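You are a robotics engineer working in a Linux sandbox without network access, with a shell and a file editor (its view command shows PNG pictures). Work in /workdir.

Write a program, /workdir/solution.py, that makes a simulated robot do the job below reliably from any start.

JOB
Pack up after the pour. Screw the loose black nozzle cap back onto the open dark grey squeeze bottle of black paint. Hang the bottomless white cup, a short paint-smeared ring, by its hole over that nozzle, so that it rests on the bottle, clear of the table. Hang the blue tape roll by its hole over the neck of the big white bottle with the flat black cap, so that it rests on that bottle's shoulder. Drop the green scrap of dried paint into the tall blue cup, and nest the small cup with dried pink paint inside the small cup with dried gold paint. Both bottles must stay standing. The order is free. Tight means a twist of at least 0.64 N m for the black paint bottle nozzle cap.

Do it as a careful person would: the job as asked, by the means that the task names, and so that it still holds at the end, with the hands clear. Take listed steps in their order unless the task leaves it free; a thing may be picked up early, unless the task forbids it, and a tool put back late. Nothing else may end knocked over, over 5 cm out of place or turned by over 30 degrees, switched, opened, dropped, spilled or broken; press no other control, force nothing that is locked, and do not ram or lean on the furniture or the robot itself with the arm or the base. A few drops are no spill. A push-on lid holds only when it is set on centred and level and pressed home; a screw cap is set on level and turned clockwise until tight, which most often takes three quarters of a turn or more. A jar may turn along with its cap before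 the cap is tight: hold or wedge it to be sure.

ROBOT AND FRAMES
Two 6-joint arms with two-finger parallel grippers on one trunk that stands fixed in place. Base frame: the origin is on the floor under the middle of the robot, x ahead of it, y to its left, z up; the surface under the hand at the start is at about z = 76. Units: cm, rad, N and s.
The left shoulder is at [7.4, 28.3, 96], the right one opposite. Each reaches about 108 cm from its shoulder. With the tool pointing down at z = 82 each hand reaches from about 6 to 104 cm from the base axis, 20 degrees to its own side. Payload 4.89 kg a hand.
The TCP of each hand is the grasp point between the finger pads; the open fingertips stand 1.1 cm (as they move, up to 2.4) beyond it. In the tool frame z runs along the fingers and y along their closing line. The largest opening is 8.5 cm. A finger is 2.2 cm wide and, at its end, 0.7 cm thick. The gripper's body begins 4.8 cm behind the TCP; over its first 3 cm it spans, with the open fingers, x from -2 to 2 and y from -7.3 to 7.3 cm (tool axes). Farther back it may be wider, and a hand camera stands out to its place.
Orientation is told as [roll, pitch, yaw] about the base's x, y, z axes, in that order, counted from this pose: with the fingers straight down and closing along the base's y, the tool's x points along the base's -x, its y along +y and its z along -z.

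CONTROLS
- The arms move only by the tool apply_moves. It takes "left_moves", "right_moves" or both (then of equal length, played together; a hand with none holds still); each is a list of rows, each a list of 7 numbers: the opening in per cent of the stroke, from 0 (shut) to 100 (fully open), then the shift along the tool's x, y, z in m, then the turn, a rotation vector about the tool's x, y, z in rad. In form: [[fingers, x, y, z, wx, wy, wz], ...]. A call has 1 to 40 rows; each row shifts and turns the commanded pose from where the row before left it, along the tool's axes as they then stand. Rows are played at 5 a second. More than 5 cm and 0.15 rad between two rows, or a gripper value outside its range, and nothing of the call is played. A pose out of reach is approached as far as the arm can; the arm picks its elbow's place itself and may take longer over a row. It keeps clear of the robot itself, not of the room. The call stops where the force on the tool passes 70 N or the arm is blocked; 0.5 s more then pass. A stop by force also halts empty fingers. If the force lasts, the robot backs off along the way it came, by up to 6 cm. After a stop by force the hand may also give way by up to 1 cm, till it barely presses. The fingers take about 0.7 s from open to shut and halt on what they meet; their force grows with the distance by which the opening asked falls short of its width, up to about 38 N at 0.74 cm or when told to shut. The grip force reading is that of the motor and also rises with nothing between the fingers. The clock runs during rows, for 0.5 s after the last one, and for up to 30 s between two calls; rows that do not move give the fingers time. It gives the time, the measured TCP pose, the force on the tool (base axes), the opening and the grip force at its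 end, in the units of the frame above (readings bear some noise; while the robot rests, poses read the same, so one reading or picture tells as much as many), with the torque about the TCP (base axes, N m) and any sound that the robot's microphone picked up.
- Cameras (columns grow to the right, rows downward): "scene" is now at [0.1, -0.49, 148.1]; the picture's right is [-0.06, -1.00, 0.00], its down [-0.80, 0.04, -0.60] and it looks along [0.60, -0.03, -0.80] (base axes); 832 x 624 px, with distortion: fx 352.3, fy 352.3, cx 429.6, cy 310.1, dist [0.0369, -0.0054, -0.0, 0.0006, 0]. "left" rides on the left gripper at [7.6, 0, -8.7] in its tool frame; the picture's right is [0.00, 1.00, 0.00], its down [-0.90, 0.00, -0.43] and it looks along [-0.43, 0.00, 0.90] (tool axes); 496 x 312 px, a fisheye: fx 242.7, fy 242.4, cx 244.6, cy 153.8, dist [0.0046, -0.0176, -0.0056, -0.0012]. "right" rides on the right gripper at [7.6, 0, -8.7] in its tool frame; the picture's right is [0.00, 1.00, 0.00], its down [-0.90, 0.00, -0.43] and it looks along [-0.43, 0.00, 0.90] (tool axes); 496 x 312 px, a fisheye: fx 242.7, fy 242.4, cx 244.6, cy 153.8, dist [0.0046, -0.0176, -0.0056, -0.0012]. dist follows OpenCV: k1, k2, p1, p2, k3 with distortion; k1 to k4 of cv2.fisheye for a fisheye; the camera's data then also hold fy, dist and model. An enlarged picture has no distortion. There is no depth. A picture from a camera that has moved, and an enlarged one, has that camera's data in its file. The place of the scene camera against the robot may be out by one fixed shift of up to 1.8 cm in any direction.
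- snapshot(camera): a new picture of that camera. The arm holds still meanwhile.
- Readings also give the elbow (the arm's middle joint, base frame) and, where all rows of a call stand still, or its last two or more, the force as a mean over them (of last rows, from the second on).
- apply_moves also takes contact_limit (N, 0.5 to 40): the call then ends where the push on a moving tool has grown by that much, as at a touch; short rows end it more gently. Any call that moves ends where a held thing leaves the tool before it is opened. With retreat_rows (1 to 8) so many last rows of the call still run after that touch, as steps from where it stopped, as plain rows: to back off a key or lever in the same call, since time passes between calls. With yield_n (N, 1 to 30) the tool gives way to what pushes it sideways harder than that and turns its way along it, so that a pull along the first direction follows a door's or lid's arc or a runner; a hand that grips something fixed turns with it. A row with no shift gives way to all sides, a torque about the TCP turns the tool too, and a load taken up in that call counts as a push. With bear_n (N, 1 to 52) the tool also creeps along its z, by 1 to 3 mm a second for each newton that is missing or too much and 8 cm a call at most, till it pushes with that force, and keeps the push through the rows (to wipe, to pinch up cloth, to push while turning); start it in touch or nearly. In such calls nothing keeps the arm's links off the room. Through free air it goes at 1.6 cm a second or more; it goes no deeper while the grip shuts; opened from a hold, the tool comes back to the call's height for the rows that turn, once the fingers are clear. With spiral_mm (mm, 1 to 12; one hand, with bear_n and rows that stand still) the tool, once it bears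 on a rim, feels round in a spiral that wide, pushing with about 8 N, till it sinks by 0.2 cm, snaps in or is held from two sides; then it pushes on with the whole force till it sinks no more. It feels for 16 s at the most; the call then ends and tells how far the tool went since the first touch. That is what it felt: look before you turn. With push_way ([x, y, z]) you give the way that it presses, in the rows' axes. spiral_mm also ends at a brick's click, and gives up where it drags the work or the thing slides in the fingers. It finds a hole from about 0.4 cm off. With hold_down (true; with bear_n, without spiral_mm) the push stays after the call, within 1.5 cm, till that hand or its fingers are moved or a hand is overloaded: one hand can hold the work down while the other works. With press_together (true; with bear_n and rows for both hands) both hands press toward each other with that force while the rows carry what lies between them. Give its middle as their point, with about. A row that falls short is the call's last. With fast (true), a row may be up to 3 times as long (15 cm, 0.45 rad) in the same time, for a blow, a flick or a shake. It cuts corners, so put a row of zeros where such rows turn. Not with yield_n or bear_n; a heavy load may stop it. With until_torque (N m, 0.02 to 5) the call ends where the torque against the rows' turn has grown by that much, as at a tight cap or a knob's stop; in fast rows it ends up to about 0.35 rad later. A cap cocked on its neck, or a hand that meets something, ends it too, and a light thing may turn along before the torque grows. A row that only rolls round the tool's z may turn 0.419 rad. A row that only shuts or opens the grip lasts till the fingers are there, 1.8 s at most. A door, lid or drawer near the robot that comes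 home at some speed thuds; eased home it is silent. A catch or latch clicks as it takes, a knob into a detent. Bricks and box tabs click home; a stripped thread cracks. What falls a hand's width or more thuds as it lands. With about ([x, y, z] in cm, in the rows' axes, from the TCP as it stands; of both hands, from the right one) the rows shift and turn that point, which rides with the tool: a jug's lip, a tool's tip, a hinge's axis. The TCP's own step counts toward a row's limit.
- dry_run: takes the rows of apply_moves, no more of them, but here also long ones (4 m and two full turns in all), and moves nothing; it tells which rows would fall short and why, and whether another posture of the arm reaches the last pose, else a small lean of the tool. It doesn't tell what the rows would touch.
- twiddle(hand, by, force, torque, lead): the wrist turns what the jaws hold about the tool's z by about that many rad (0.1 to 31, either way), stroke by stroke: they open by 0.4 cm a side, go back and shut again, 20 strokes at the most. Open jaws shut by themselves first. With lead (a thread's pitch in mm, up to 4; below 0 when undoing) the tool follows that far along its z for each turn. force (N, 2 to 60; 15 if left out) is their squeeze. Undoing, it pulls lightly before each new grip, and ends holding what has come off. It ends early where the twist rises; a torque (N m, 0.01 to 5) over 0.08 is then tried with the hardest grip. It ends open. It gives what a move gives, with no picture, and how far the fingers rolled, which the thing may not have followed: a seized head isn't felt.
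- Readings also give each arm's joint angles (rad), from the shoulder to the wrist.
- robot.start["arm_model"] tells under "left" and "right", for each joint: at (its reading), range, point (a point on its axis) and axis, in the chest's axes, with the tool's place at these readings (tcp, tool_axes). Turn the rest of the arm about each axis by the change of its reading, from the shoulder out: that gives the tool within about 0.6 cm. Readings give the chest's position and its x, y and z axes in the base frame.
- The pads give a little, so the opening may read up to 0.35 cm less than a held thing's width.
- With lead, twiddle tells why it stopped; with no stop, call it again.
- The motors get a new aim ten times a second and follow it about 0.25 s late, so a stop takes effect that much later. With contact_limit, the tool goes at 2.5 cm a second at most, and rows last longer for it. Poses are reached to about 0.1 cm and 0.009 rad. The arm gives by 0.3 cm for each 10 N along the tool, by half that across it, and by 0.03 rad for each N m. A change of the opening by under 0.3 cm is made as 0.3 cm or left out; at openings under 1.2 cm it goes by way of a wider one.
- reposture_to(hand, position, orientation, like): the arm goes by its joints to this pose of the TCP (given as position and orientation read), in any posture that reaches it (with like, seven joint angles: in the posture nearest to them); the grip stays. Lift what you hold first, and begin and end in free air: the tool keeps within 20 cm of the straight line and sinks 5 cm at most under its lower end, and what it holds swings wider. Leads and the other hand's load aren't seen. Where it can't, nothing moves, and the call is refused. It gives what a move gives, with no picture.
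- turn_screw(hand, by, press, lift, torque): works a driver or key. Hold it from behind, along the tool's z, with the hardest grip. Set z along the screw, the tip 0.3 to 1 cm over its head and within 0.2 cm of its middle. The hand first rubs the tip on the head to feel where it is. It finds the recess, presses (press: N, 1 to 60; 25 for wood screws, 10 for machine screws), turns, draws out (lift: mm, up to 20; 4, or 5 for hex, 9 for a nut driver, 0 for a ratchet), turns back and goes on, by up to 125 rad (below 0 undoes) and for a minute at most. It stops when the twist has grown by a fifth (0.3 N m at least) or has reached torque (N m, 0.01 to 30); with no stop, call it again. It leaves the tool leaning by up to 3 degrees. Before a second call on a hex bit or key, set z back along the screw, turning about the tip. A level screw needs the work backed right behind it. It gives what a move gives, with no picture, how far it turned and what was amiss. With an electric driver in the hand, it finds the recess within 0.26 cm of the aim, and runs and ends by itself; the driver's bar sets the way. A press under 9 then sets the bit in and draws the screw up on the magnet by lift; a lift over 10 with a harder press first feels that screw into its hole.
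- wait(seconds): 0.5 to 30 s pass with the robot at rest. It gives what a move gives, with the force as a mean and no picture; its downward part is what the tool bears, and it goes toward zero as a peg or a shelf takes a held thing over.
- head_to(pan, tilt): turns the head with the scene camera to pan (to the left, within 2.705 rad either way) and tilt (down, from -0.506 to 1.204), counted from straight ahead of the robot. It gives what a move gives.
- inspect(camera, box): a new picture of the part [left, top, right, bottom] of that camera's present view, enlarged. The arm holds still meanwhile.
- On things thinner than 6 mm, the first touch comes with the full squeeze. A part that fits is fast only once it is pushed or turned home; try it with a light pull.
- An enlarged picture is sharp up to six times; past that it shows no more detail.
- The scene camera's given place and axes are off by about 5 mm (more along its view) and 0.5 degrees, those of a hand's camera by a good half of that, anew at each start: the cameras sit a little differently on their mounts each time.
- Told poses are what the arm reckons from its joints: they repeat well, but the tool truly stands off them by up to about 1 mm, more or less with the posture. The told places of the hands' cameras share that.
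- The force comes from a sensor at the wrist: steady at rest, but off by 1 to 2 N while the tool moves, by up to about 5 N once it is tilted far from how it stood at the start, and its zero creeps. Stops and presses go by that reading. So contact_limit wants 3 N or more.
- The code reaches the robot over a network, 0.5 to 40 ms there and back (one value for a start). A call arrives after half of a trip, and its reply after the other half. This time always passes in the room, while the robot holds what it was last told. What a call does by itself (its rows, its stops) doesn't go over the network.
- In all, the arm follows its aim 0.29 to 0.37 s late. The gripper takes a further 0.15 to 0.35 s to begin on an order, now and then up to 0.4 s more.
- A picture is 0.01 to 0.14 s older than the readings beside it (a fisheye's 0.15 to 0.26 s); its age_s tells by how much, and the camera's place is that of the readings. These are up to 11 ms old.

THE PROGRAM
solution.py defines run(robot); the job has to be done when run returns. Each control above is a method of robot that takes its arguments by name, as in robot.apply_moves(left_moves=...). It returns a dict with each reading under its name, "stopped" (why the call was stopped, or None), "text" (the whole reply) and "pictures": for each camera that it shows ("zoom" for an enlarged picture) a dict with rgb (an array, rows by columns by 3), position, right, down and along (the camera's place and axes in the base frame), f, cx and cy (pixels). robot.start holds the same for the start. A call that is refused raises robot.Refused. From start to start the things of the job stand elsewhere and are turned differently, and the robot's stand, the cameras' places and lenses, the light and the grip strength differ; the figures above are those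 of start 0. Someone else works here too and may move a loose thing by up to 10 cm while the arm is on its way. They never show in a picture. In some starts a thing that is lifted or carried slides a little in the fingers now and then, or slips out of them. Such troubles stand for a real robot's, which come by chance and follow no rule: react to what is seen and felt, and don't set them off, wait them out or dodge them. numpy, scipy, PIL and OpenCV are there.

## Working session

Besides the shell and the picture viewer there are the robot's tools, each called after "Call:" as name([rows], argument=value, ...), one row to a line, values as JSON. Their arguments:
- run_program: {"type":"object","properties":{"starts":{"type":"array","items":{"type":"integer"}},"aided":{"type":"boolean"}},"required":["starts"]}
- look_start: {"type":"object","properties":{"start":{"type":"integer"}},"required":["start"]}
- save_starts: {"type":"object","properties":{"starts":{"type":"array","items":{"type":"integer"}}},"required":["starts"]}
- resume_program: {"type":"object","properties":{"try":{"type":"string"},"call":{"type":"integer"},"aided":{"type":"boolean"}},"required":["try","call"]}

Start 0 reads:
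time: 0.0
left_position: [50.6, 32.94, 115.42]
left_orientation: [0.0, 0.0, 0.0]
left_wrist_force: [0.0, 0.0, 0.0]
left_torque: [0.0, 0.0, 0.0]
left_gripper_width: 8.53
left_gripper_force: 0.1
left_joint angles: [-0.099, -0.134, 0.0, 1.665, 1.531, 1.571, -0.099]
left_elbow: [0.39, 40.7, 138.09]
right_position: [44.93, -15.24, 123.85]
right_orientation: [0.0, -0.002, 0.002]
right_wrist_force: [0.0, 0.0, 0.0]
right_torque: [0.0, 0.0, 0.0]
right_gripper_width: 8.53
right_gripper_force: 0.0
right_joint angles: [0.316, -0.065, 0.0, 1.388, 1.323, 1.571, 0.314]
right_elbow: [3.18, -42.19, 138.43]
chest position: [0.01, -0.01, 96.01]
chest axes: [[1.0, -0.0002, 0.0], [0.0002, 1.0, 0.0], [0.0, 0.0, 1.0]]
head pan, tilt: [-0.056, 0.925]
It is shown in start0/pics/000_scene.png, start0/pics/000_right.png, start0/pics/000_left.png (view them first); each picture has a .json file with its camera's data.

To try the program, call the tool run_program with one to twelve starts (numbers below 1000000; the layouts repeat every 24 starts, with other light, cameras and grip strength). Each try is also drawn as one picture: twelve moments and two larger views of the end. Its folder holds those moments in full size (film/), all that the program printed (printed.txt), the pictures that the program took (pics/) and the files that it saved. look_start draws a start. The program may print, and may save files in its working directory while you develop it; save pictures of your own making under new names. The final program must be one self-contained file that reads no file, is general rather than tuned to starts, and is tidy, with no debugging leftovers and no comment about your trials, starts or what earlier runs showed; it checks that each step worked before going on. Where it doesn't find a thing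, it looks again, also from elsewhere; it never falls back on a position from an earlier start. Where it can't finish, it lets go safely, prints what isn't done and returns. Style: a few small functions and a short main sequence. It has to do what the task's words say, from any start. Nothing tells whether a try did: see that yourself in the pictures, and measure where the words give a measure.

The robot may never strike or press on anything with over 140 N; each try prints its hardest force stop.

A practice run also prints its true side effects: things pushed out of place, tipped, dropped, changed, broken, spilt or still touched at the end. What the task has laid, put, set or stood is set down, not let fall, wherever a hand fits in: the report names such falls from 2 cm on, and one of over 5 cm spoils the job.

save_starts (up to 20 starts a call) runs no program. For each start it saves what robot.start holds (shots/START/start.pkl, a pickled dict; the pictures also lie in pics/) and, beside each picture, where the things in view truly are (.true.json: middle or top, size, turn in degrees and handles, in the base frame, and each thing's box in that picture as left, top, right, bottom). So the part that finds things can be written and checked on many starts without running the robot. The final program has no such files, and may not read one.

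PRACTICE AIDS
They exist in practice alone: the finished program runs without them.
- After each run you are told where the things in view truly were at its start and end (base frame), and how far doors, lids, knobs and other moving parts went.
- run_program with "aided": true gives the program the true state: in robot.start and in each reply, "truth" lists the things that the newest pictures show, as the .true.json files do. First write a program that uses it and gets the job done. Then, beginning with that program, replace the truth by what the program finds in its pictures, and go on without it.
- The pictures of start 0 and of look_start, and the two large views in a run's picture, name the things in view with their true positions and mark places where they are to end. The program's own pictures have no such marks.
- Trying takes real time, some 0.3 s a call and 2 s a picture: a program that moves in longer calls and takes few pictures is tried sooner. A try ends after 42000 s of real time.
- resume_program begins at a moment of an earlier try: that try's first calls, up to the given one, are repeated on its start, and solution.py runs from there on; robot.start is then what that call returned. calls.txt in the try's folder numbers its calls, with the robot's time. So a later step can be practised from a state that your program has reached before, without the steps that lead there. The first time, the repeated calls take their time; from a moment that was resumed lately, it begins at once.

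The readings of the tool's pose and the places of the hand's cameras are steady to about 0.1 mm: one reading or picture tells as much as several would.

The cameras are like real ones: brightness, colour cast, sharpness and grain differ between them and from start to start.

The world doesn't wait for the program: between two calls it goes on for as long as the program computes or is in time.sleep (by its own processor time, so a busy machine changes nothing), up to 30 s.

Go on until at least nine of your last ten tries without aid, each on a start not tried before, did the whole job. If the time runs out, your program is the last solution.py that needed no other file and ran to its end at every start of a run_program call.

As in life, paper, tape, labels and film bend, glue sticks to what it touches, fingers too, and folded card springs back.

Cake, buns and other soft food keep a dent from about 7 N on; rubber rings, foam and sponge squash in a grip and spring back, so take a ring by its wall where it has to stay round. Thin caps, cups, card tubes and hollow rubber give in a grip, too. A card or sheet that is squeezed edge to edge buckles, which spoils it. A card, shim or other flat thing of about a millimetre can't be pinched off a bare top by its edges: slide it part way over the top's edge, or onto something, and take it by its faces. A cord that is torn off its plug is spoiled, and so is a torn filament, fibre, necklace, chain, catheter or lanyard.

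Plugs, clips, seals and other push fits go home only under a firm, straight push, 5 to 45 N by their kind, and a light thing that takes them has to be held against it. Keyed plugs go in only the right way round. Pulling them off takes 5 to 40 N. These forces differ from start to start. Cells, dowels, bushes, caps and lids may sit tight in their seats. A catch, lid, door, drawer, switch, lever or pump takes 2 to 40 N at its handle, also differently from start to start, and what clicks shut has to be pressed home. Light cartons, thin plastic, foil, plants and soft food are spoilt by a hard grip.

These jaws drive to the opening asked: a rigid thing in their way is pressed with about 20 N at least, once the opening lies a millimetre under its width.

```bash
cd /workdir; ls -laR . | head -50; cat start0/pics/*.json; nproc; free -g; python3 -c "import cv2, scipy, numpy; print(cv2.__version__, scipy.__version__, numpy.__version__)"
```

```text
.:
total 16
drwxr-xr-x  4 agent agent 4096 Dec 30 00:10 .
drwxr-xr-x 22 root  root  4096 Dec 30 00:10 ..
drwxr-xr-x  2 agent agent 4096 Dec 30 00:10 pics
drwxr-xr-x  3 agent agent 4096 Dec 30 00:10 start0

./pics:
total 8
drwxr-xr-x 2 agent agent 4096 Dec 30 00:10 .
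drwxr-xr-x 4 agent agent 4096 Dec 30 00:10 ..

./start0:
total 12
drwxr-xr-x 3 agent agent 4096 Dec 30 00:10 .
drwxr-xr-x 4 agent agent 4096 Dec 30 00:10 ..
drwxr-xr-x 2 agent agent 4096 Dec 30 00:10 pics

./start0/pics:
total 1168
drwxr-xr-x 2 agent agent   4096 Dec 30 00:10 .
drwxr-xr-x 3 agent agent   4096 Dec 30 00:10 ..
-rw-r--r-- 1 agent agent    272 Jan  1  1970 000_left.json
-rw-r--r-- 1 agent agent 264069 Jan  1  1970 000_left.png
-rw-r--r-- 1 agent agent    273 Jan  1  1970 000_right.json
-rw-r--r-- 1 agent agent 244037 Jan  1  1970 000_right.png
-rw-r--r-- 1 agent agent    269 Jan  1  1970 000_scene.json
-rw-r--r-- 1 agent agent 661199 Jan  1  1970 000_scene.png
{"position": [43.0, 32.96, 124.16], "right": [0.0003, 1.0, -0.0005], "down": [0.9022, -0.0001, 0.4313], "along": [0.4313, -0.0006, -0.9022], "f": 242.7, "cx": 244.6, "cy": 153.8, "fy": 242.4, "dist": [0.0046, -0.0176, -0.0056, -0.0012], "model": "fisheye", "age_s": 0.236}{"position": [37.26, -15.25, 132.46], "right": [-0.0014, 1.0, -0.0003], "down": [0.9016, 0.0014, 0.4326], "along": [0.4326, 0.0004, -0.9016], "f": 242.7, "cx": 244.6, "cy": 153.8, "fy": 242.4, "dist": [0.0046, -0.0176, -0.0056, -0.0012], "model": "fisheye", "age_s": 0.232}{"position": [0.1, -0.49, 148.1], "right": [-0.0558, -0.9984, 0.0], "down": [-0.797, 0.0445, -0.6023], "along": [0.6014, -0.0336, -0.7982], "f": 352.3, "cx": 429.6, "cy": 310.1, "fy": 352.3, "dist": [0.0369, -0.0054, -0.0, 0.0006, 0], "model": "radial", "age_s": 0.028}2
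               total        used        free      shared  buff/cache   available
Mem:               3           0           3           0           0           3
Swap:              0           0           0
4.12.0 1.16.1 2.3.5
```

View /workdir/start0/pics/000_scene.png

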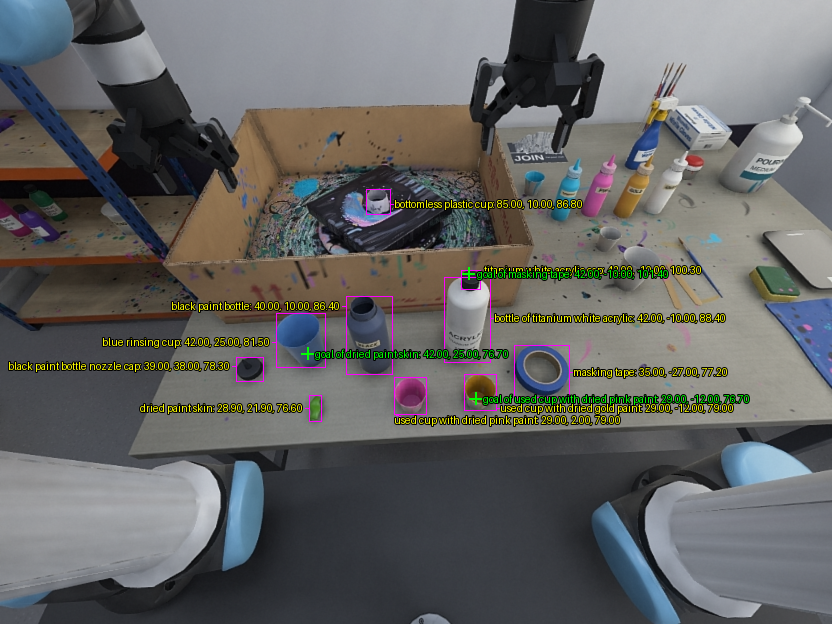

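View /workdir/start0/pics/000_right.png

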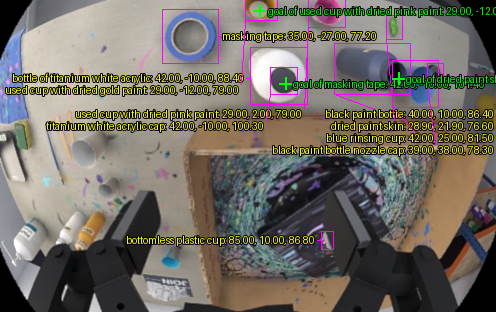

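View /workdir/start0/pics/000_left.png

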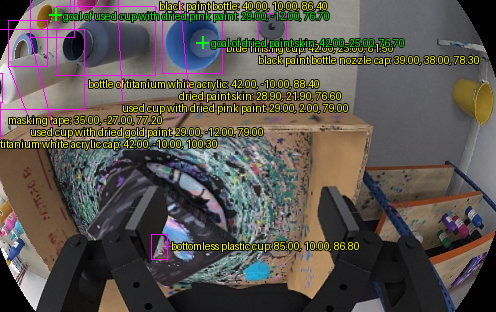

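Call:
save_starts(starts=[0,1,2,3,4,5,6,7,8,9,10,11,12,13,14,15,16,17,18,19])

```text
shots/0: start.pkl, pics/000_scene.true.json, pics/000_right.true.json, pics/000_left.true.json
shots/1: start.pkl, pics/000_scene.true.json, pics/000_right.true.json, pics/000_left.true.json
shots/2: start.pkl, pics/000_scene.true.json, pics/000_right.true.json, pics/000_left.true.json
shots/3: start.pkl, pics/000_scene.true.json, pics/000_right.true.json, pics/000_left.true.json
shots/4: start.pkl, pics/000_scene.true.json, pics/000_right.true.json, pics/000_left.true.json
shots/5: start.pkl, pics/000_scene.true.json, pics/000_right.true.json, pics/000_left.true.json
shots/6: start.pkl, pics/000_scene.true.json, pics/000_right.true.json, pics/000_left.true.json
shots/7: start.pkl, pics/000_scene.true.json, pics/000_right.true.json, pics/000_left.true.json
shots/8: start.pkl, pics/000_scene.true.json, pics/000_right.true.json, pics/000_left.true.json
shots/9: start.pkl, pics/000_scene.true.json, pics/000_right.true.json, pics/000_left.true.json
shots/10: start.pkl, pics/000_scene.true.json, pics/000_right.true.json, pics/000_left.true.json
shots/11: start.pkl, pics/000_scene.true.json, pics/000_right.true.json, pics/000_left.true.json
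shots/12: start.pkl, pics/000_scene.true.json, pics/000_right.true.json, pics/000_left.true.json
shots/13: start.pkl, pics/000_scene.true.json, pics/000_right.true.json, pics/000_left.true.json
shots/14: start.pkl, pics/000_scene.true.json, pics/000_right.true.json, pics/000_left.true.json
shots/15: start.pkl, pics/000_scene.true.json, pics/000_right.true.json, pics/000_left.true.json
shots/16: start.pkl, pics/000_scene.true.json, pics/000_right.true.json, pics/000_left.true.json
shots/17: start.pkl, pics/000_scene.true.json, pics/000_right.true.json, pics/000_left.true.json
shots/18: start.pkl, pics/000_scene.true.json, pics/000_right.true.json, pics/000_left.true.json
shots/19: start.pkl, pics/000_scene.true.json, pics/000_right.true.json, pics/000_left.true.json
```

Call:
save_starts(starts=[20,21,22,23,24,25,26,27,28,29,30,31,32,33,34,35,36,37,38,39])

```text
shots/20: start.pkl, pics/000_scene.true.json, pics/000_right.true.json, pics/000_left.true.json
shots/21: start.pkl, pics/000_scene.true.json, pics/000_right.true.json, pics/000_left.true.json
shots/22: start.pkl, pics/000_scene.true.json, pics/000_right.true.json, pics/000_left.true.json
shots/23: start.pkl, pics/000_scene.true.json, pics/000_right.true.json, pics/000_left.true.json
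shots/24: start.pkl, pics/000_scene.true.json, pics/000_right.true.json, pics/000_left.true.json
shots/25: start.pkl, pics/000_scene.true.json, pics/000_right.true.json, pics/000_left.true.json
shots/26: start.pkl, pics/000_scene.true.json, pics/000_right.true.json, pics/000_left.true.json
shots/27: start.pkl, pics/000_scene.true.json, pics/000_right.true.json, pics/000_left.true.json
shots/28: start.pkl, pics/000_scene.true.json, pics/000_right.true.json, pics/000_left.true.json
shots/29: start.pkl, pics/000_scene.true.json, pics/000_right.true.json, pics/000_left.true.json
shots/30: start.pkl, pics/000_scene.true.json, pics/000_right.true.json, pics/000_left.true.json
shots/31: start.pkl, pics/000_scene.true.json, pics/000_right.true.json, pics/000_left.true.json
shots/32: start.pkl, pics/000_scene.true.json, pics/000_right.true.json, pics/000_left.true.json
shots/33: start.pkl, pics/000_scene.true.json, pics/000_right.true.json, pics/000_left.true.json
shots/34: start.pkl, pics/000_scene.true.json, pics/000_right.true.json, pics/000_left.true.json
shots/35: start.pkl, pics/000_scene.true.json, pics/000_right.true.json, pics/000_left.true.json
shots/36: start.pkl, pics/000_scene.true.json, pics/000_right.true.json, pics/000_left.true.json
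shots/37: start.pkl, pics/000_scene.true.json, pics/000_right.true.json, pics/000_left.true.json
shots/38: start.pkl, pics/000_scene.true.json, pics/000_right.true.json, pics/000_left.true.json
shots/39: start.pkl, pics/000_scene.true.json, pics/000_right.true.json, pics/000_left.true.json
```

```bash
cd /workdir; ls -R shots/0; cat shots/0/pics/000_scene.true.json; python3 -c "
import pickle
d=pickle.load(open('shots/0/start.pkl','rb'))
for k,v in d.items():
    if k=='pictures':
        for c,p in v.items(): print(c,{a:(b if a!='rgb' else b.shape) for a,b in p.items()})
    else: print(k,v)
"
```

```text
shots/0:
pics
start.pkl

shots/0/pics:
000_left.json
000_left.png
000_left.true.json
000_right.json
000_right.png
000_right.true.json
000_scene.json
000_scene.png
000_scene.true.json
{"time_s": 0.0, "things": [{"name": "black paint bottle", "centre": [40.0, 10.0, 86.4], "size": [7.5, 7.5, 20.8], "yaw": -90.0, "tilt": 0, "foot_top_z": [76.0, 96.8], "box": [346, 296, 392, 374]}, {"name": "bottomless plastic cup", "centre": [85.0, 10.0, 86.8], "size": [6.7, 6.7, 3.9], "yaw": -90.0, "tilt": 0, "foot_top_z": [84.9, 88.8], "box": [366, 189, 390, 214]}, {"name": "masking tape", "centre": [35.0, -27.0, 77.2], "size": [11.2, 11.2, 2.5], "yaw": -90.0, "tilt": 0, "foot_top_z": [76.0, 78.5], "box": [514, 345, 569, 397]}, {"name": "bottle of titanium white acrylic", "centre": [42.0, -10.0, 88.4], "size": [8.0, 8.0, 24.8], "yaw": -90.0, "tilt": 0, "foot_top_z": [76.0, 100.8], "box": [444, 277, 490, 362]}, {"name": "dried paint skin", "centre": [28.9, 21.9, 76.6], "size": [5.0, 3.1, 1.3], "yaw": 0.0, "tilt": 0, "foot_top_z": [76.0, 77.3], "box": [309, 395, 321, 421]}, {"name": "blue rinsing cup", "centre": [42.0, 25.0, 81.5], "size": [8.9, 8.7, 11.0], "yaw": -90.0, "tilt": 0, "foot_top_z":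 [76.0, 87.0], "box": [276, 313, 325, 367]}, {"name": "used cup with dried pink paint", "centre": [29.0, 2.0, 79.0], "size": [6.3, 6.1, 6.1], "yaw": -90.0, "tilt": 0, "foot_top_z": [76.0, 82.1], "box": [394, 377, 426, 414]}, {"name": "used cup with dried gold paint", "centre": [29.0, -12.0, 79.0], "size": [6.3, 6.1, 6.1], "yaw": -90.0, "tilt": 0, "foot_top_z": [76.0, 82.1], "box": [464, 374, 496, 410]}, {"name": "titanium white acrylic cap", "centre": [42.0, -10.0, 100.3], "size": [3.4, 3.4, 1.6], "yaw": -90.0, "tilt": 0, "foot_top_z": [99.5, 101.1], "box": [461, 270, 480, 289]}, {"name": "black paint bottle nozzle cap", "centre": [39.0, 38.0, 78.3], "size": [5.1, 5.1, 4.6], "yaw": -90.0, "tilt": 0, "foot_top_z": [76.0, 80.6], "box": [236, 357, 263, 381]}]}stopped None
text time: 0.0
left_position: [50.6, 32.94, 115.42]
left_orientation: [0.0, 0.0, 0.0]
left_wrist_force: [0.0, 0.0, 0.0]
left_torque: [0.0, 0.0, 0.0]
left_gripper_width: 8.53
left_gripper_force: 0.1
left_joint angles: [-0.099, -0.134, 0.0, 1.665, 1.531, 1.571, -0.099]
left_elbow: [0.39, 40.7, 138.09]
right_position: [44.93, -15.24, 123.85]
right_orientation: [0.0, -0.002, 0.002]
right_wrist_force: [0.0, 0.0, 0.0]
right_torque: [0.0, 0.0, 0.0]
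right_gripper_width: 8.53
right_gripper_force: 0.0
right_joint angles: [0.316, -0.065, 0.0, 1.388, 1.323, 1.571, 0.314]
right_elbow: [3.18, -42.19, 138.43]
chest position: [0.01, -0.01, 96.01]
chest axes: [[1.0, -0.0002, 0.0], [0.0002, 1.0, 0.0], [0.0, 0.0, 1.0]]
head pan, tilt: [-0.056, 0.925]
time 0.0
left_position [50.6, 32.94, 115.42]
left_orientation [0.0, 0.0, 0.0]
left_wrist_force [0.0, 0.0, 0.0]
left_torque [0.0, 0.0, 0.0]
left_gripper_width 8.53
left_gripper_force 0.1
left_joint angles [-0.099, -0.134, 0.0, 1.665, 1.531, 1.571, -0.099]
left_elbow [0.39, 40.7, 138.09]
right_position [44.93, -15.24, 123.85]
right_orientation [0.0, -0.002, 0.002]
right_wrist_force [0.0, 0.0, 0.0]
right_torque [0.0, 0.0, 0.0]
right_gripper_width 8.53
right_gripper_force 0.0
right_joint angles [0.316, -0.065, 0.0, 1.388, 1.323, 1.571, 0.314]
right_elbow [3.18, -42.19, 138.43]
chest position [0.01, -0.01, 96.01]
chest axes [[1.0, -0.0002, 0.0], [0.0002, 1.0, 0.0], [0.0, 0.0, 1.0]]
head pan, tilt [-0.056, 0.925]
scene {'position': array([ 1.000e-01, -4.900e-01,  1.481e+02]), 'right': array([-0.0558, -0.9984,  0.    ]), 'down': array([-0.797 ,  0.0445, -0.6023]), 'along': array([ 0.6014, -0.0336, -0.7982]), 'f': 352.3, 'cx': 429.6, 'cy': 310.1, 'fy': 352.3, 'dist': array([ 0.0369, -0.0054, -0.    ,  0.0006,  0.    ]), 'model': 'radial', 'age_s': 0.028, 'rgb': (624, 832, 3)}
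right {'position': array([ 37.26, -15.25, 132.46]), 'right': array([-1.4e-03,  1.0e+00, -3.0e-04]), 'down': array([0.9016, 0.0014, 0.4326]), 'along': array([ 4.326e-01,  4.000e-04, -9.016e-01]), 'f': 242.7, 'cx': 244.6, 'cy': 153.8, 'fy': 242.4, 'dist': array([ 0.0046, -0.0176, -0.0056, -0.0012]), 'model': 'fisheye', 'age_s': 0.232, 'rgb': (312, 496, 3)}
left {'position': array([ 43.  ,  32.96, 124.16]), 'right': array([ 3.e-04,  1.e+00, -5.e-04]), 'down': array([ 9.022e-01, -1.000e-04,  4.313e-01]), 'along': array([ 4.313e-01, -6.000e-04, -9.022e-01]), 'f': 242.7, 'cx': 244.6, 'cy': 153.8, 'fy': 242.4, 'dist': array([ 0.0046, -0.0176, -0.0056, -0.0012]), 'model': 'fisheye', 'age_s': 0.236, 'rgb': (312, 496, 3)}
arm_model {'left': {'at': [-0.09913, -0.13422, 0.0, 1.66574, 1.53118, 1.5701, -0.09948], 'range': [[-2.96706, 2.96706], [-1.65806, 1.95477], [0.0, 0.0], [0.03491, 2.86234], [-1.15192, 4.76475], [-2.96706, 2.96706], [-3.05433, 3.05433]], 'point': [[6.0, 42.0, 0.0], [7.37, 28.27, 0.0], [7.37, 28.27, 0.0], [0.41, 40.74, 42.12], [39.39, 44.62, 43.65], [40.65, 31.98, 43.65], [50.59, 32.97, 33.65]], 'axis': [[0.0, 0.0, -1.0], [-0.0991, 0.9951, 0.0], [0.0, 0.0, 0.0], [-0.0991, 0.9951, 0.0], [0.0991, -0.9951, 0.0], [0.9951, 0.0991, -0.0005], [0.0004, 0.0007, 1.0]], 'slides': [False, False, False, False, False, False, False], 'tcp': [50.59, 32.96, 19.44], 'tool_axes': [[-1.0, 0.0003, 0.0004], [0.0003, 1.0, -0.0007], [-0.0004, -0.0007, -1.0]]}, 'right': {'at': [0.31556, -0.06423, 0.0, 1.38701, 1.32366, 1.57149, 0.31433], 'range': [[-2.96706, 2.96706], [-1.65806, 1.95477], [0.0, 0.0], [0.03491, 2.86234], [-1.15192, 4.76475], [-2.96706, 2.96706], [-3.05433, 3.05433]], 'point': [[6.0, -42.0, 0.0], [1.72, -28.88, 0.0], [1.72, -28.88, 0.0], [3.19, -42.18, 42.41], [39.31, -30.39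, 52.04], [35.37, -18.32, 52.04], [44.89, -15.22, 42.05]], 'axis': [[0.0, 0.0, 1.0], [-0.3103, 0.9506, 0.0], [0.0, 0.0, 0.0], [-0.3103, 0.9506, 0.0], [0.3103, -0.9506, 0.0], [-0.9506, -0.3103, -0.0009], [0.0011, -0.0004, -1.0]], 'slides': [False, False, False, False, False, False, False], 'tcp': [44.9, -15.22, 27.84], 'tool_axes': [[-1.0, -0.0012, -0.0011], [-0.0012, 1.0, -0.0004], [0.0011, -0.0004, -1.0]]}}
```

View /workdir/shots/0/pics/000_scene.png

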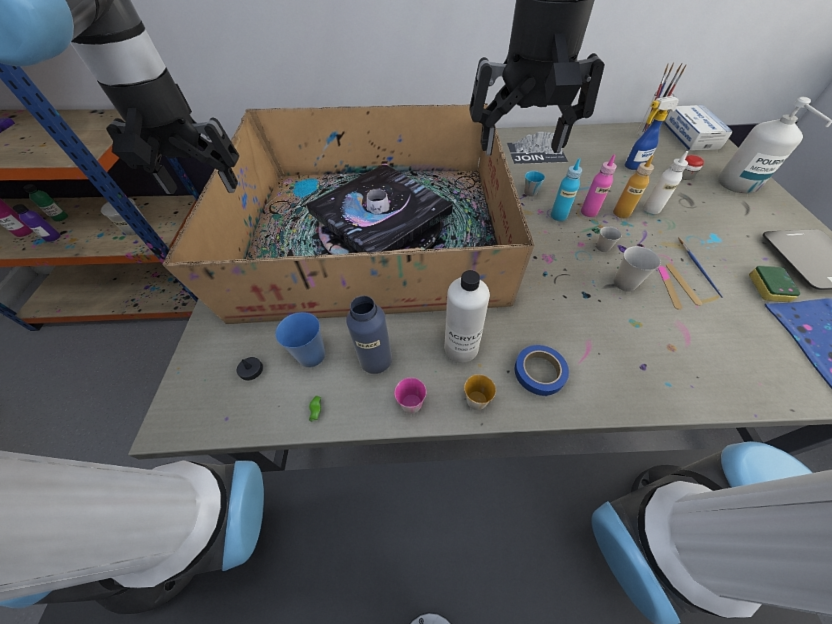

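```bash
cd /workdir; cat > tab.py <<'E'
import json,pickle,numpy as np
short={'black paint bottle':'blk','bottomless plastic cup':'ring','masking tape':'tape','bottle of titanium white acrylic':'wht','dried paint skin':'skin','blue rinsing cup':'blue','used cup with dried pink paint':'pink','used cup with dried gold paint':'gold','black paint bottle nozzle cap':'cap'}
for s in range(40):
    T={}
    for c in ['left','right','scene']:
        for t in json.load(open(f'shots/{s}/pics/000_{c}.true.json'))['things']: T[t['name']]=t
    d=pickle.load(open(f'shots/{s}/start.pkl','rb'))
    print(s,' '.join(f"{v}({T[k]['centre'][0]:.0f},{T[k]['centre'][1]:.0f})" if k in T else f'{v}(--)' for k,v in short.items()), 'z',T['masking tape']['foot_top_z'][0], T['bottomless plastic cup']['foot_top_z'] if 'bottomless plastic cup' in T else None,'skinyaw',T['dried paint skin']['yaw'], [k for k in T if k not in short and 'titanium' not in k])
for s in range(40):
    d=pickle.load(open(f'shots/{s}/start.pkl','rb'))
    T={t['name']:t for t in json.load(open(f'shots/{s}/pics/000_scene.true.json'))['things']}
    print(s,d['left_position'],d['left_orientation'],d['right_position'],d['head pan, tilt'],d['chest position'],d['pictures']['scene']['f'],d['pictures']['left']['f'],[T[k]['size'] for k in ['black paint bottle','masking tape','black paint bottle nozzle cap','dried paint skin'] if k in T])
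E
python3 tab.py
python3 -c "
from PIL import Image
for k in range(2):
    W=Image.new('RGB',(3*640,4*400))
    for i in range(12):
        im=Image.open(f'shots/{k*12+i}/pics/000_scene.png').crop((60,60,780,510)).resize((640,400))
        W.paste(im,((i%3)*640,(i//3)*400))
    W.save(f'/tmp/m{k}.png')
"
```

```text
0 blk(40,10) ring(85,10) tape(35,-27) wht(42,-10) skin(29,22) blue(42,25) pink(29,2) gold(29,-12) cap(39,38) z 76.0 [84.9, 88.8] skinyaw 0.0 []
1 blk(50,15) ring(95,15) tape(45,-22) wht(52,-5) skin(39,27) blue(52,30) pink(39,7) gold(39,-7) cap(49,43) z 76.0 [84.9, 88.8] skinyaw 0.0 []
2 blk(45,5) ring(90,5) tape(40,-32) wht(47,-15) skin(34,17) blue(47,20) pink(34,-3) gold(34,-17) cap(--) z 76.0 [84.9, 88.8] skinyaw 0.0 []
3 blk(40,15) ring(85,15) tape(35,-22) wht(42,-5) skin(29,27) blue(42,30) pink(29,7) gold(29,-7) cap(39,43) z 76.0 [84.9, 88.8] skinyaw 0.0 []
4 blk(50,0) ring(95,0) tape(45,-37) wht(52,-20) skin(39,12) blue(52,15) pink(39,-8) gold(39,-22) cap(49,28) z 76.0 [84.9, 88.8] skinyaw 0.0 []
5 blk(40,10) ring(85,10) tape(35,-27) wht(42,-10) skin(29,22) blue(42,25) pink(29,2) gold(29,-12) cap(39,38) z 76.0 [84.9, 88.8] skinyaw 0.0 []
6 blk(40,10) ring(85,10) tape(35,-27) wht(42,-10) skin(29,22) blue(42,25) pink(29,2) gold(29,-12) cap(--) z 76.0 [84.9, 88.8] skinyaw 0.0 []
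7 blk(50,5) ring(95,5) tape(45,-32) wht(52,-15) skin(39,17) blue(52,20) pink(39,-3) gold(39,-17) cap(49,33) z 76.0 [84.9, 88.8] skinyaw 0.0 []
8 blk(50,5) ring(95,5) tape(45,-32) wht(52,-15) skin(39,17) blue(52,20) pink(39,-3) gold(39,-17) cap(--) z 76.0 [84.9, 88.8] skinyaw 0.0 []
9 blk(50,10) ring(95,10) tape(45,-27) wht(52,-10) skin(39,22) blue(52,25) pink(39,2) gold(39,-12) cap(49,38) z 76.0 [84.9, 88.8] skinyaw 0.0 []
10 blk(50,5) ring(95,5) tape(45,-32) wht(52,-15) skin(39,17) blue(52,20) pink(39,-3) gold(39,-17) cap(--) z 76.0 [84.9, 88.8] skinyaw 0.0 []
11 blk(50,0) ring(95,0) tape(45,-37) wht(52,-20) skin(39,12) blue(52,15) pink(39,-8) gold(39,-22) cap(--) z 76.0 [84.9, 88.8] skinyaw 0.0 []
12 blk(50,10) ring(95,10) tape(45,-27) wht(52,-10) skin(39,22) blue(52,25) pink(39,2) gold(39,-12) cap(--) z 76.0 [84.9, 88.8] skinyaw 0.0 []
13 blk(45,0) ring(90,0) tape(40,-37) wht(47,-20) skin(34,12) blue(47,15) pink(34,-8) gold(34,-22) cap(--) z 76.0 [84.9, 88.8] skinyaw 0.0 []
14 blk(40,10) ring(85,10) tape(35,-27) wht(42,-10) skin(29,22) blue(42,25) pink(29,2) gold(29,-12) cap(--) z 76.0 [84.9, 88.8] skinyaw 0.0 []
15 blk(50,-5) ring(95,-5) tape(45,-42) wht(52,-25) skin(39,7) blue(52,10) pink(39,-13) gold(39,-27) cap(--) z 76.0 [84.9, 88.8] skinyaw 0.0 []
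16 blk(50,5) ring(95,5) tape(45,-32) wht(52,-15) skin(39,17) blue(52,20) pink(39,-3) gold(39,-17) cap(--) z 76.0 [84.9, 88.8] skinyaw 0.0 []
17 blk(45,15) ring(90,15) tape(40,-22) wht(47,-5) skin(34,27) blue(47,30) pink(34,7) gold(34,-7) cap(44,43) z 76.0 [84.9, 88.8] skinyaw 0.0 []
18 blk(50,10) ring(95,10) tape(45,-27) wht(52,-10) skin(39,22) blue(52,25) pink(39,2) gold(39,-12) cap(49,38) z 76.0 [84.9, 88.8] skinyaw 0.0 []
19 blk(45,10) ring(90,10) tape(40,-27) wht(47,-10) skin(34,22) blue(47,25) pink(34,2) gold(34,-12) cap(--) z 76.0 [84.9, 88.8] skinyaw 0.0 []
20 blk(45,0) ring(90,0) tape(40,-37) wht(47,-20) skin(34,12) blue(47,15) pink(34,-8) gold(34,-22) cap(--) z 76.0 [84.9, 88.8] skinyaw 0.0 []
21 blk(45,10) ring(90,10) tape(40,-27) wht(47,-10) skin(34,22) blue(47,25) pink(34,2) gold(34,-12) cap(44,38) z 76.0 [84.9, 88.8] skinyaw 0.0 []
22 blk(45,0) ring(90,0) tape(40,-37) wht(47,-20) skin(34,12) blue(47,15) pink(34,-8) gold(34,-22) cap(--) z 76.0 [84.9, 88.8] skinyaw 0.0 []
23 blk(55,15) ring(100,15) tape(50,-22) wht(57,-5) skin(44,27) blue(57,30) pink(44,7) gold(44,-7) cap(54,43) z 76.0 [84.9, 88.8] skinyaw 0.0 []
24 blk(40,10) ring(85,10) tape(35,-27) wht(42,-10) skin(29,22) blue(42,25) pink(29,2) gold(29,-12) cap(39,38) z 76.0 [84.9, 88.8] skinyaw 0.0 []
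25 blk(50,15) ring(95,15) tape(45,-22) wht(52,-5) skin(39,27) blue(52,30) pink(39,7) gold(39,-7) cap(--) z 76.0 [84.9, 88.8] skinyaw 0.0 []
26 blk(45,5) ring(90,5) tape(40,-32) wht(47,-15) skin(34,17) blue(47,20) pink(34,-3) gold(34,-17) cap(44,33) z 76.0 [84.9, 88.8] skinyaw 0.0 []
27 blk(40,15) ring(85,15) tape(35,-22) wht(42,-5) skin(29,27) blue(42,30) pink(29,7) gold(29,-7) cap(--) z 76.0 [84.9, 88.8] skinyaw 0.0 []
28 blk(50,0) ring(95,0) tape(45,-37) wht(52,-20) skin(39,12) blue(52,15) pink(39,-8) gold(39,-22) cap(--) z 76.0 [84.9, 88.8] skinyaw 0.0 []
29 blk(40,10) ring(85,10) tape(35,-27) wht(42,-10) skin(29,22) blue(42,25) pink(29,2) gold(29,-12) cap(--) z 76.0 [84.9, 88.8] skinyaw 0.0 []
30 blk(40,10) ring(85,10) tape(35,-27) wht(42,-10) skin(29,22) blue(42,25) pink(29,2) gold(29,-12) cap(39,38) z 76.0 [84.9, 88.8] skinyaw 0.0 []
31 blk(50,5) ring(95,5) tape(45,-32) wht(52,-15) skin(39,17) blue(52,20) pink(39,-3) gold(39,-17) cap(--) z 76.0 [84.9, 88.8] skinyaw 0.0 []
32 blk(50,5) ring(95,5) tape(45,-32) wht(52,-15) skin(39,17) blue(52,20) pink(39,-3) gold(39,-17) cap(49,33) z 76.0 [84.9, 88.8] skinyaw 0.0 []
33 blk(50,10) ring(95,10) tape(45,-27) wht(52,-10) skin(39,22) blue(52,25) pink(39,2) gold(39,-12) cap(49,38) z 76.0 [84.9, 88.8] skinyaw 0.0 []
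34 blk(50,5) ring(95,5) tape(45,-32) wht(52,-15) skin(39,17) blue(52,20) pink(39,-3) gold(39,-17) cap(49,33) z 76.0 [84.9, 88.8] skinyaw 0.0 []
35 blk(50,0) ring(95,0) tape(45,-37) wht(52,-20) skin(39,12) blue(52,15) pink(39,-8) gold(39,-22) cap(--) z 76.0 [84.9, 88.8] skinyaw 0.0 []
36 blk(50,10) ring(95,10) tape(45,-27) wht(52,-10) skin(39,22) blue(52,25) pink(39,2) gold(39,-12) cap(--) z 76.0 [84.9, 88.8] skinyaw 0.0 []
37 blk(45,0) ring(90,0) tape(40,-37) wht(47,-20) skin(34,12) blue(47,15) pink(34,-8) gold(34,-22) cap(44,28) z 76.0 [84.9, 88.8] skinyaw 0.0 []
38 blk(40,10) ring(85,10) tape(35,-27) wht(42,-10) skin(29,22) blue(42,25) pink(29,2) gold(29,-12) cap(--) z 76.0 [84.9, 88.8] skinyaw 0.0 []
39 blk(50,-5) ring(95,-5) tape(45,-42) wht(52,-25) skin(39,7) blue(52,10) pink(39,-13) gold(39,-27) cap(--) z 76.0 [84.9, 88.8] skinyaw 0.0 []
0 [50.6, 32.94, 115.42] [0.0, 0.0, 0.0] [44.93, -15.24, 123.85] [-0.056, 0.925] [0.01, -0.01, 96.01] 352.3 242.7 [[7.5, 7.5, 20.8], [11.2, 11.2, 2.5], [5.1, 5.1, 4.6], [5.0, 3.1, 1.3]]
1 [54.05, 36.51, 115.16] [0.0, 0.0, 0.0] [46.32, -10.13, 121.37] [0.061, 0.855] [0.01, 0.0, 96.0] 425.5 242.7 [[7.5, 7.5, 20.8], [11.2, 11.2, 2.5], [5.1, 5.1, 4.6], [5.0, 3.1, 1.3]]
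2 [49.32, 26.61, 122.89] [0.0, 0.0, 0.0] [51.96, -21.14, 117.77] [-0.079, 0.93] [0.0, -0.01, 96.0] 424.5 242.7 [[7.5, 7.5, 20.8], [11.2, 11.2, 2.5], [5.0, 3.1, 1.3]]
3 [57.93, 52.4, 117.0] [0.0, 0.004, 0.0] [38.76, -0.95, 121.03] [-0.068, 0.946] [0.01, 0.0, 96.02] 330.7 242.7 [[7.5, 7.5, 20.8], [11.2, 11.2, 2.5], [5.1, 5.1, 4.6], [5.0, 3.1, 1.3]]
4 [45.82, 12.22, 117.75] [0.0, 0.0, 0.0] [43.36, -19.18, 125.24] [-0.127, 0.763] [0.01, 0.01, 96.0] 435.5 242.7 [[7.5, 7.5, 20.8], [11.2, 11.2, 2.5], [5.1, 5.1, 4.6], [5.0, 3.1, 1.3]]
5 [47.82, 29.29, 119.56] [0.0, 0.0, 0.0] [45.96, -11.95, 119.1] [-0.099, 0.845] [-0.01, 0.0, 96.01] 359.5 242.7 [[7.5, 7.5, 20.8], [11.2, 11.2, 2.5], [5.1, 5.1, 4.6], [5.0, 3.1, 1.3]]
6 [48.47, 28.2, 122.67] [-0.002, 0.0, 0.002] [46.44, -9.56, 116.3] [0.099, 0.878] [0.02, -0.01, 96.0] 313.8 242.7 [[7.5, 7.5, 20.8], [11.2, 11.2, 2.5], [5.0, 3.1, 1.3]]
7 [50.04, 25.24, 119.71] [0.0, 0.0, 0.0] [50.59, -24.12, 122.37] [-0.115, 1.005] [-0.0, 0.01, 95.99] 326.0 242.7 [[7.5, 7.5, 20.8], [11.2, 11.2, 2.5], [5.1, 5.1, 4.6], [5.0, 3.1, 1.3]]
8 [44.68, 16.06, 125.27] [-0.002, 0.0, 0.002] [52.07, -20.73, 119.32] [-0.044, 0.948] [-0.01, 0.01, 96.01] 403.4 242.7 [[7.5, 7.5, 20.8], [11.2, 11.2, 2.5], [5.0, 3.1, 1.3]]
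9 [54.66, 35.61, 116.45] [0.002, 0.0, 0.0] [38.08, -7.36, 123.86] [0.176, 0.86] [-0.01, 0.0, 96.01] 381.5 242.7 [[7.5, 7.5, 20.8], [11.2, 11.2, 2.5], [5.1, 5.1, 4.6], [5.0, 3.1, 1.3]]
10 [44.62, 16.16, 121.28] [0.0, 0.004, 0.004] [45.9, -12.21, 120.45] [0.035, 0.808] [0.0, -0.0, 95.98] 351.2 242.7 [[7.5, 7.5, 20.8], [11.2, 11.2, 2.5], [5.0, 3.1, 1.3]]
11 [37.59, 9.62, 123.85] [0.0, 0.0, 0.0] [48.97, -27.11, 116.8] [0.003, 0.848] [-0.01, 0.01, 96.0] 351.6 242.7 [[7.5, 7.5, 20.8], [11.2, 11.2, 2.5], [5.0, 3.1, 1.3]]
12 [47.59, 29.56, 125.4] [0.0, 0.0, 0.0] [37.9, -8.56, 125.38] [0.119, 0.86] [0.01, -0.0, 96.0] 360.7 242.7 [[7.5, 7.5, 20.8], [11.2, 11.2, 2.5], [5.0, 3.1, 1.3]]
13 [37.24, 10.83, 123.95] [0.0, -0.002, -0.002] [51.43, -22.29, 118.68] [-0.063, 0.808] [0.0, -0.0, 95.99] 358.9 242.7 [[7.5, 7.5, 20.8], [11.2, 11.2, 2.5], [5.0, 3.1, 1.3]]
14 [48.23, 28.6, 121.7] [0.002, 0.0, -0.001] [45.61, -13.02, 122.72] [-0.044, 0.829] [0.02, -0.0, 96.01] 352.9 242.7 [[7.5, 7.5, 20.8], [11.2, 11.2, 2.5], [5.0, 3.1, 1.3]]
15 [37.93, 8.06, 124.08] [0.0, 0.0, 0.0] [51.64, -33.43, 117.53] [-0.112, 0.986] [-0.01, -0.01, 96.0] 308.4 242.7 [[7.5, 7.5, 20.8], [11.2, 11.2, 2.5], [5.0, 3.1, 1.3]]
16 [43.76, 18.25, 123.93] [0.0, 0.0, 0.0] [55.03, -23.08, 118.38] [-0.229, 0.745] [0.0, 0.01, 95.97] 314.5 242.7 [[7.5, 7.5, 20.8], [11.2, 11.2, 2.5], [5.0, 3.1, 1.3]]
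17 [58.58, 50.12, 115.67] [0.002, 0.002, -0.002] [37.99, -7.89, 125.85] [0.009, 0.951] [-0.0, 0.0, 96.0] 430.2 242.7 [[7.5, 7.5, 20.8], [11.2, 11.2, 2.5], [5.1, 5.1, 4.6], [5.0, 3.1, 1.3]]
18 [48.33, 28.4, 116.85] [-0.002, -0.001, 0.003] [46.64, -8.36, 115.82] [0.059, 0.939] [0.03, -0.01, 96.0] 405.5 242.7 [[7.5, 7.5, 20.8], [11.2, 11.2, 2.5], [5.1, 5.1, 4.6], [5.0, 3.1, 1.3]]
19 [48.13, 28.68, 125.1] [0.0, 0.0, 0.0] [53.09, -17.9, 117.69] [0.042, 0.831] [-0.03, 0.0, 96.0] 309.4 242.7 [[7.5, 7.5, 20.8], [11.2, 11.2, 2.5], [5.0, 3.1, 1.3]]
20 [45.1, 14.76, 120.7] [0.0, 0.0, 0.0] [43.07, -19.87, 125.66] [-0.063, 0.843] [-0.0, -0.01, 95.99] 322.6 242.7 [[7.5, 7.5, 20.8], [11.2, 11.2, 2.5], [5.0, 3.1, 1.3]]
21 [48.86, 35.21, 120.71] [0.0, 0.0, 0.0] [56.27, -19.54, 115.15] [0.192, 0.833] [-0.01, -0.01, 96.01] 375.5 242.7 [[7.5, 7.5, 20.8], [11.2, 11.2, 2.5], [5.1, 5.1, 4.6], [5.0, 3.1, 1.3]]
22 [44.97, 15.13, 123.64] [0.0, 0.0, 0.0] [50.45, -24.39, 115.81] [0.054, 0.857] [-0.0, 0.0, 96.01] 307.6 242.7 [[7.5, 7.5, 20.8], [11.2, 11.2, 2.5], [5.0, 3.1, 1.3]]
23 [56.52, 36.14, 117.3] [0.0, 0.0, 0.0] [46.23, -10.67, 119.9] [0.257, 0.909] [0.01, 0.01, 96.01] 428.6 242.7 [[7.5, 7.5, 20.8], [11.2, 11.2, 2.5], [5.1, 5.1, 4.6], [5.0, 3.1, 1.3]]
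24 [49.09, 27.04, 115.8] [0.0, 0.0, 0.0] [38.41, -5.61, 124.11] [-0.054, 0.791] [-0.01, -0.03, 95.98] 324.7 242.7 [[7.5, 7.5, 20.8], [11.2, 11.2, 2.5], [5.1, 5.1, 4.6], [5.0, 3.1, 1.3]]
25 [55.25, 49.59, 121.97] [0.0, 0.0, 0.0] [46.63, -8.63, 119.4] [-0.051, 0.716] [-0.01, 0.0, 96.0] 320.7 242.7 [[7.5, 7.5, 20.8], [11.2, 11.2, 2.5], [5.0, 3.1, 1.3]]
26 [49.25, 26.77, 115.45] [-0.002, 0.0, -0.002] [45.33, -13.95, 118.99] [0.136, 0.998] [0.01, 0.01, 95.99] 331.8 242.7 [[7.5, 7.5, 20.8], [11.2, 11.2, 2.5], [5.1, 5.1, 4.6], [5.0, 3.1, 1.3]]
27 [48.1, 35.98, 124.48] [0.0, 0.0, 0.0] [38.76, -1.93, 121.97] [0.298, 0.935] [0.01, 0.02, 95.99] 389.9 242.7 [[7.5, 7.5, 20.8], [11.2, 11.2, 2.5], [5.0, 3.1, 1.3]]
28 [45.51, 13.22, 122.38] [0.0, 0.0, -0.002] [54.81, -28.9, 118.67] [-0.113, 0.962] [-0.01, 0.01, 96.01] 319.5 242.7 [[7.5, 7.5, 20.8], [11.2, 11.2, 2.5], [5.0, 3.1, 1.3]]
29 [49.31, 26.65, 121.62] [0.0, 0.0, -0.002] [37.76, -9.02, 123.22] [0.171, 0.988] [0.0, 0.01, 96.0] 351.8 242.7 [[7.5, 7.5, 20.8], [11.2, 11.2, 2.5], [5.0, 3.1, 1.3]]
30 [49.13, 26.95, 117.47] [0.0, 0.0, 0.0] [45.59, -13.04, 119.13] [0.084, 0.878] [0.01, -0.0, 96.0] 391.2 242.7 [[7.5, 7.5, 20.8], [11.2, 11.2, 2.5], [5.1, 5.1, 4.6], [5.0, 3.1, 1.3]]
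31 [44.63, 16.03, 121.7] [0.0, 0.0, 0.0] [52.87, -18.62, 118.11] [-0.082, 0.773] [-0.0, 0.0, 96.01] 381.5 242.7 [[7.5, 7.5, 20.8], [11.2, 11.2, 2.5], [5.0, 3.1, 1.3]]
32 [50.28, 24.72, 118.79] [0.0, 0.002, -0.002] [45.41, -13.61, 123.33] [0.028, 0.836] [0.02, -0.02, 95.99] 363.0 242.7 [[7.5, 7.5, 20.8], [11.2, 11.2, 2.5], [5.1, 5.1, 4.6], [5.0, 3.1, 1.3]]
33 [55.57, 36.63, 119.72] [0.0, -0.002, 0.0] [38.08, -7.48, 126.13] [-0.079, 0.826] [0.01, 0.01, 96.01] 327.6 242.7 [[7.5, 7.5, 20.8], [11.2, 11.2, 2.5], [5.1, 5.1, 4.6], [5.0, 3.1, 1.3]]
34 [51.78, 21.5, 117.03] [0.0, 0.0, 0.0] [44.32, -16.93, 123.71] [-0.168, 0.77] [-0.01, -0.01, 95.98] 311.7 242.7 [[7.5, 7.5, 20.8], [11.2, 11.2, 2.5], [5.1, 5.1, 4.6], [5.0, 3.1, 1.3]]
35 [43.77, 18.25, 122.1] [0.0, 0.001, -0.002] [51.74, -21.58, 117.35] [-0.213, 0.846] [-0.01, -0.02, 96.01] 429.7 242.7 [[7.5, 7.5, 20.8], [11.2, 11.2, 2.5], [5.0, 3.1, 1.3]]
36 [46.76, 30.91, 124.92] [0.0, 0.002, 0.002] [44.87, -15.34, 120.43] [0.187, 0.946] [0.0, 0.01, 96.0] 375.9 242.7 [[7.5, 7.5, 20.8], [11.2, 11.2, 2.5], [5.0, 3.1, 1.3]]
37 [45.84, 12.13, 118.01] [0.0, 0.0, -0.002] [49.86, -25.61, 116.45] [-0.347, 0.878] [0.01, 0.0, 96.0] 323.0 242.7 [[7.5, 7.5, 20.8], [11.2, 11.2, 2.5], [5.1, 5.1, 4.6], [5.0, 3.1, 1.3]]
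38 [57.57, 33.04, 118.5] [0.0, 0.0, 0.0] [38.45, -5.26, 124.4] [0.197, 0.953] [0.0, -0.01, 96.0] 338.1 242.7 [[7.5, 7.5, 20.8], [11.2, 11.2, 2.5], [5.0, 3.1, 1.3]]
39 [38.4, 5.75, 123.21] [0.0, 0.0, 0.0] [50.32, -24.68, 118.63] [-0.36, 0.859] [-0.01, 0.01, 95.99] 354.9 242.7 [[7.5, 7.5, 20.8], [11.2, 11.2, 2.5], [5.0, 3.1, 1.3]]
```

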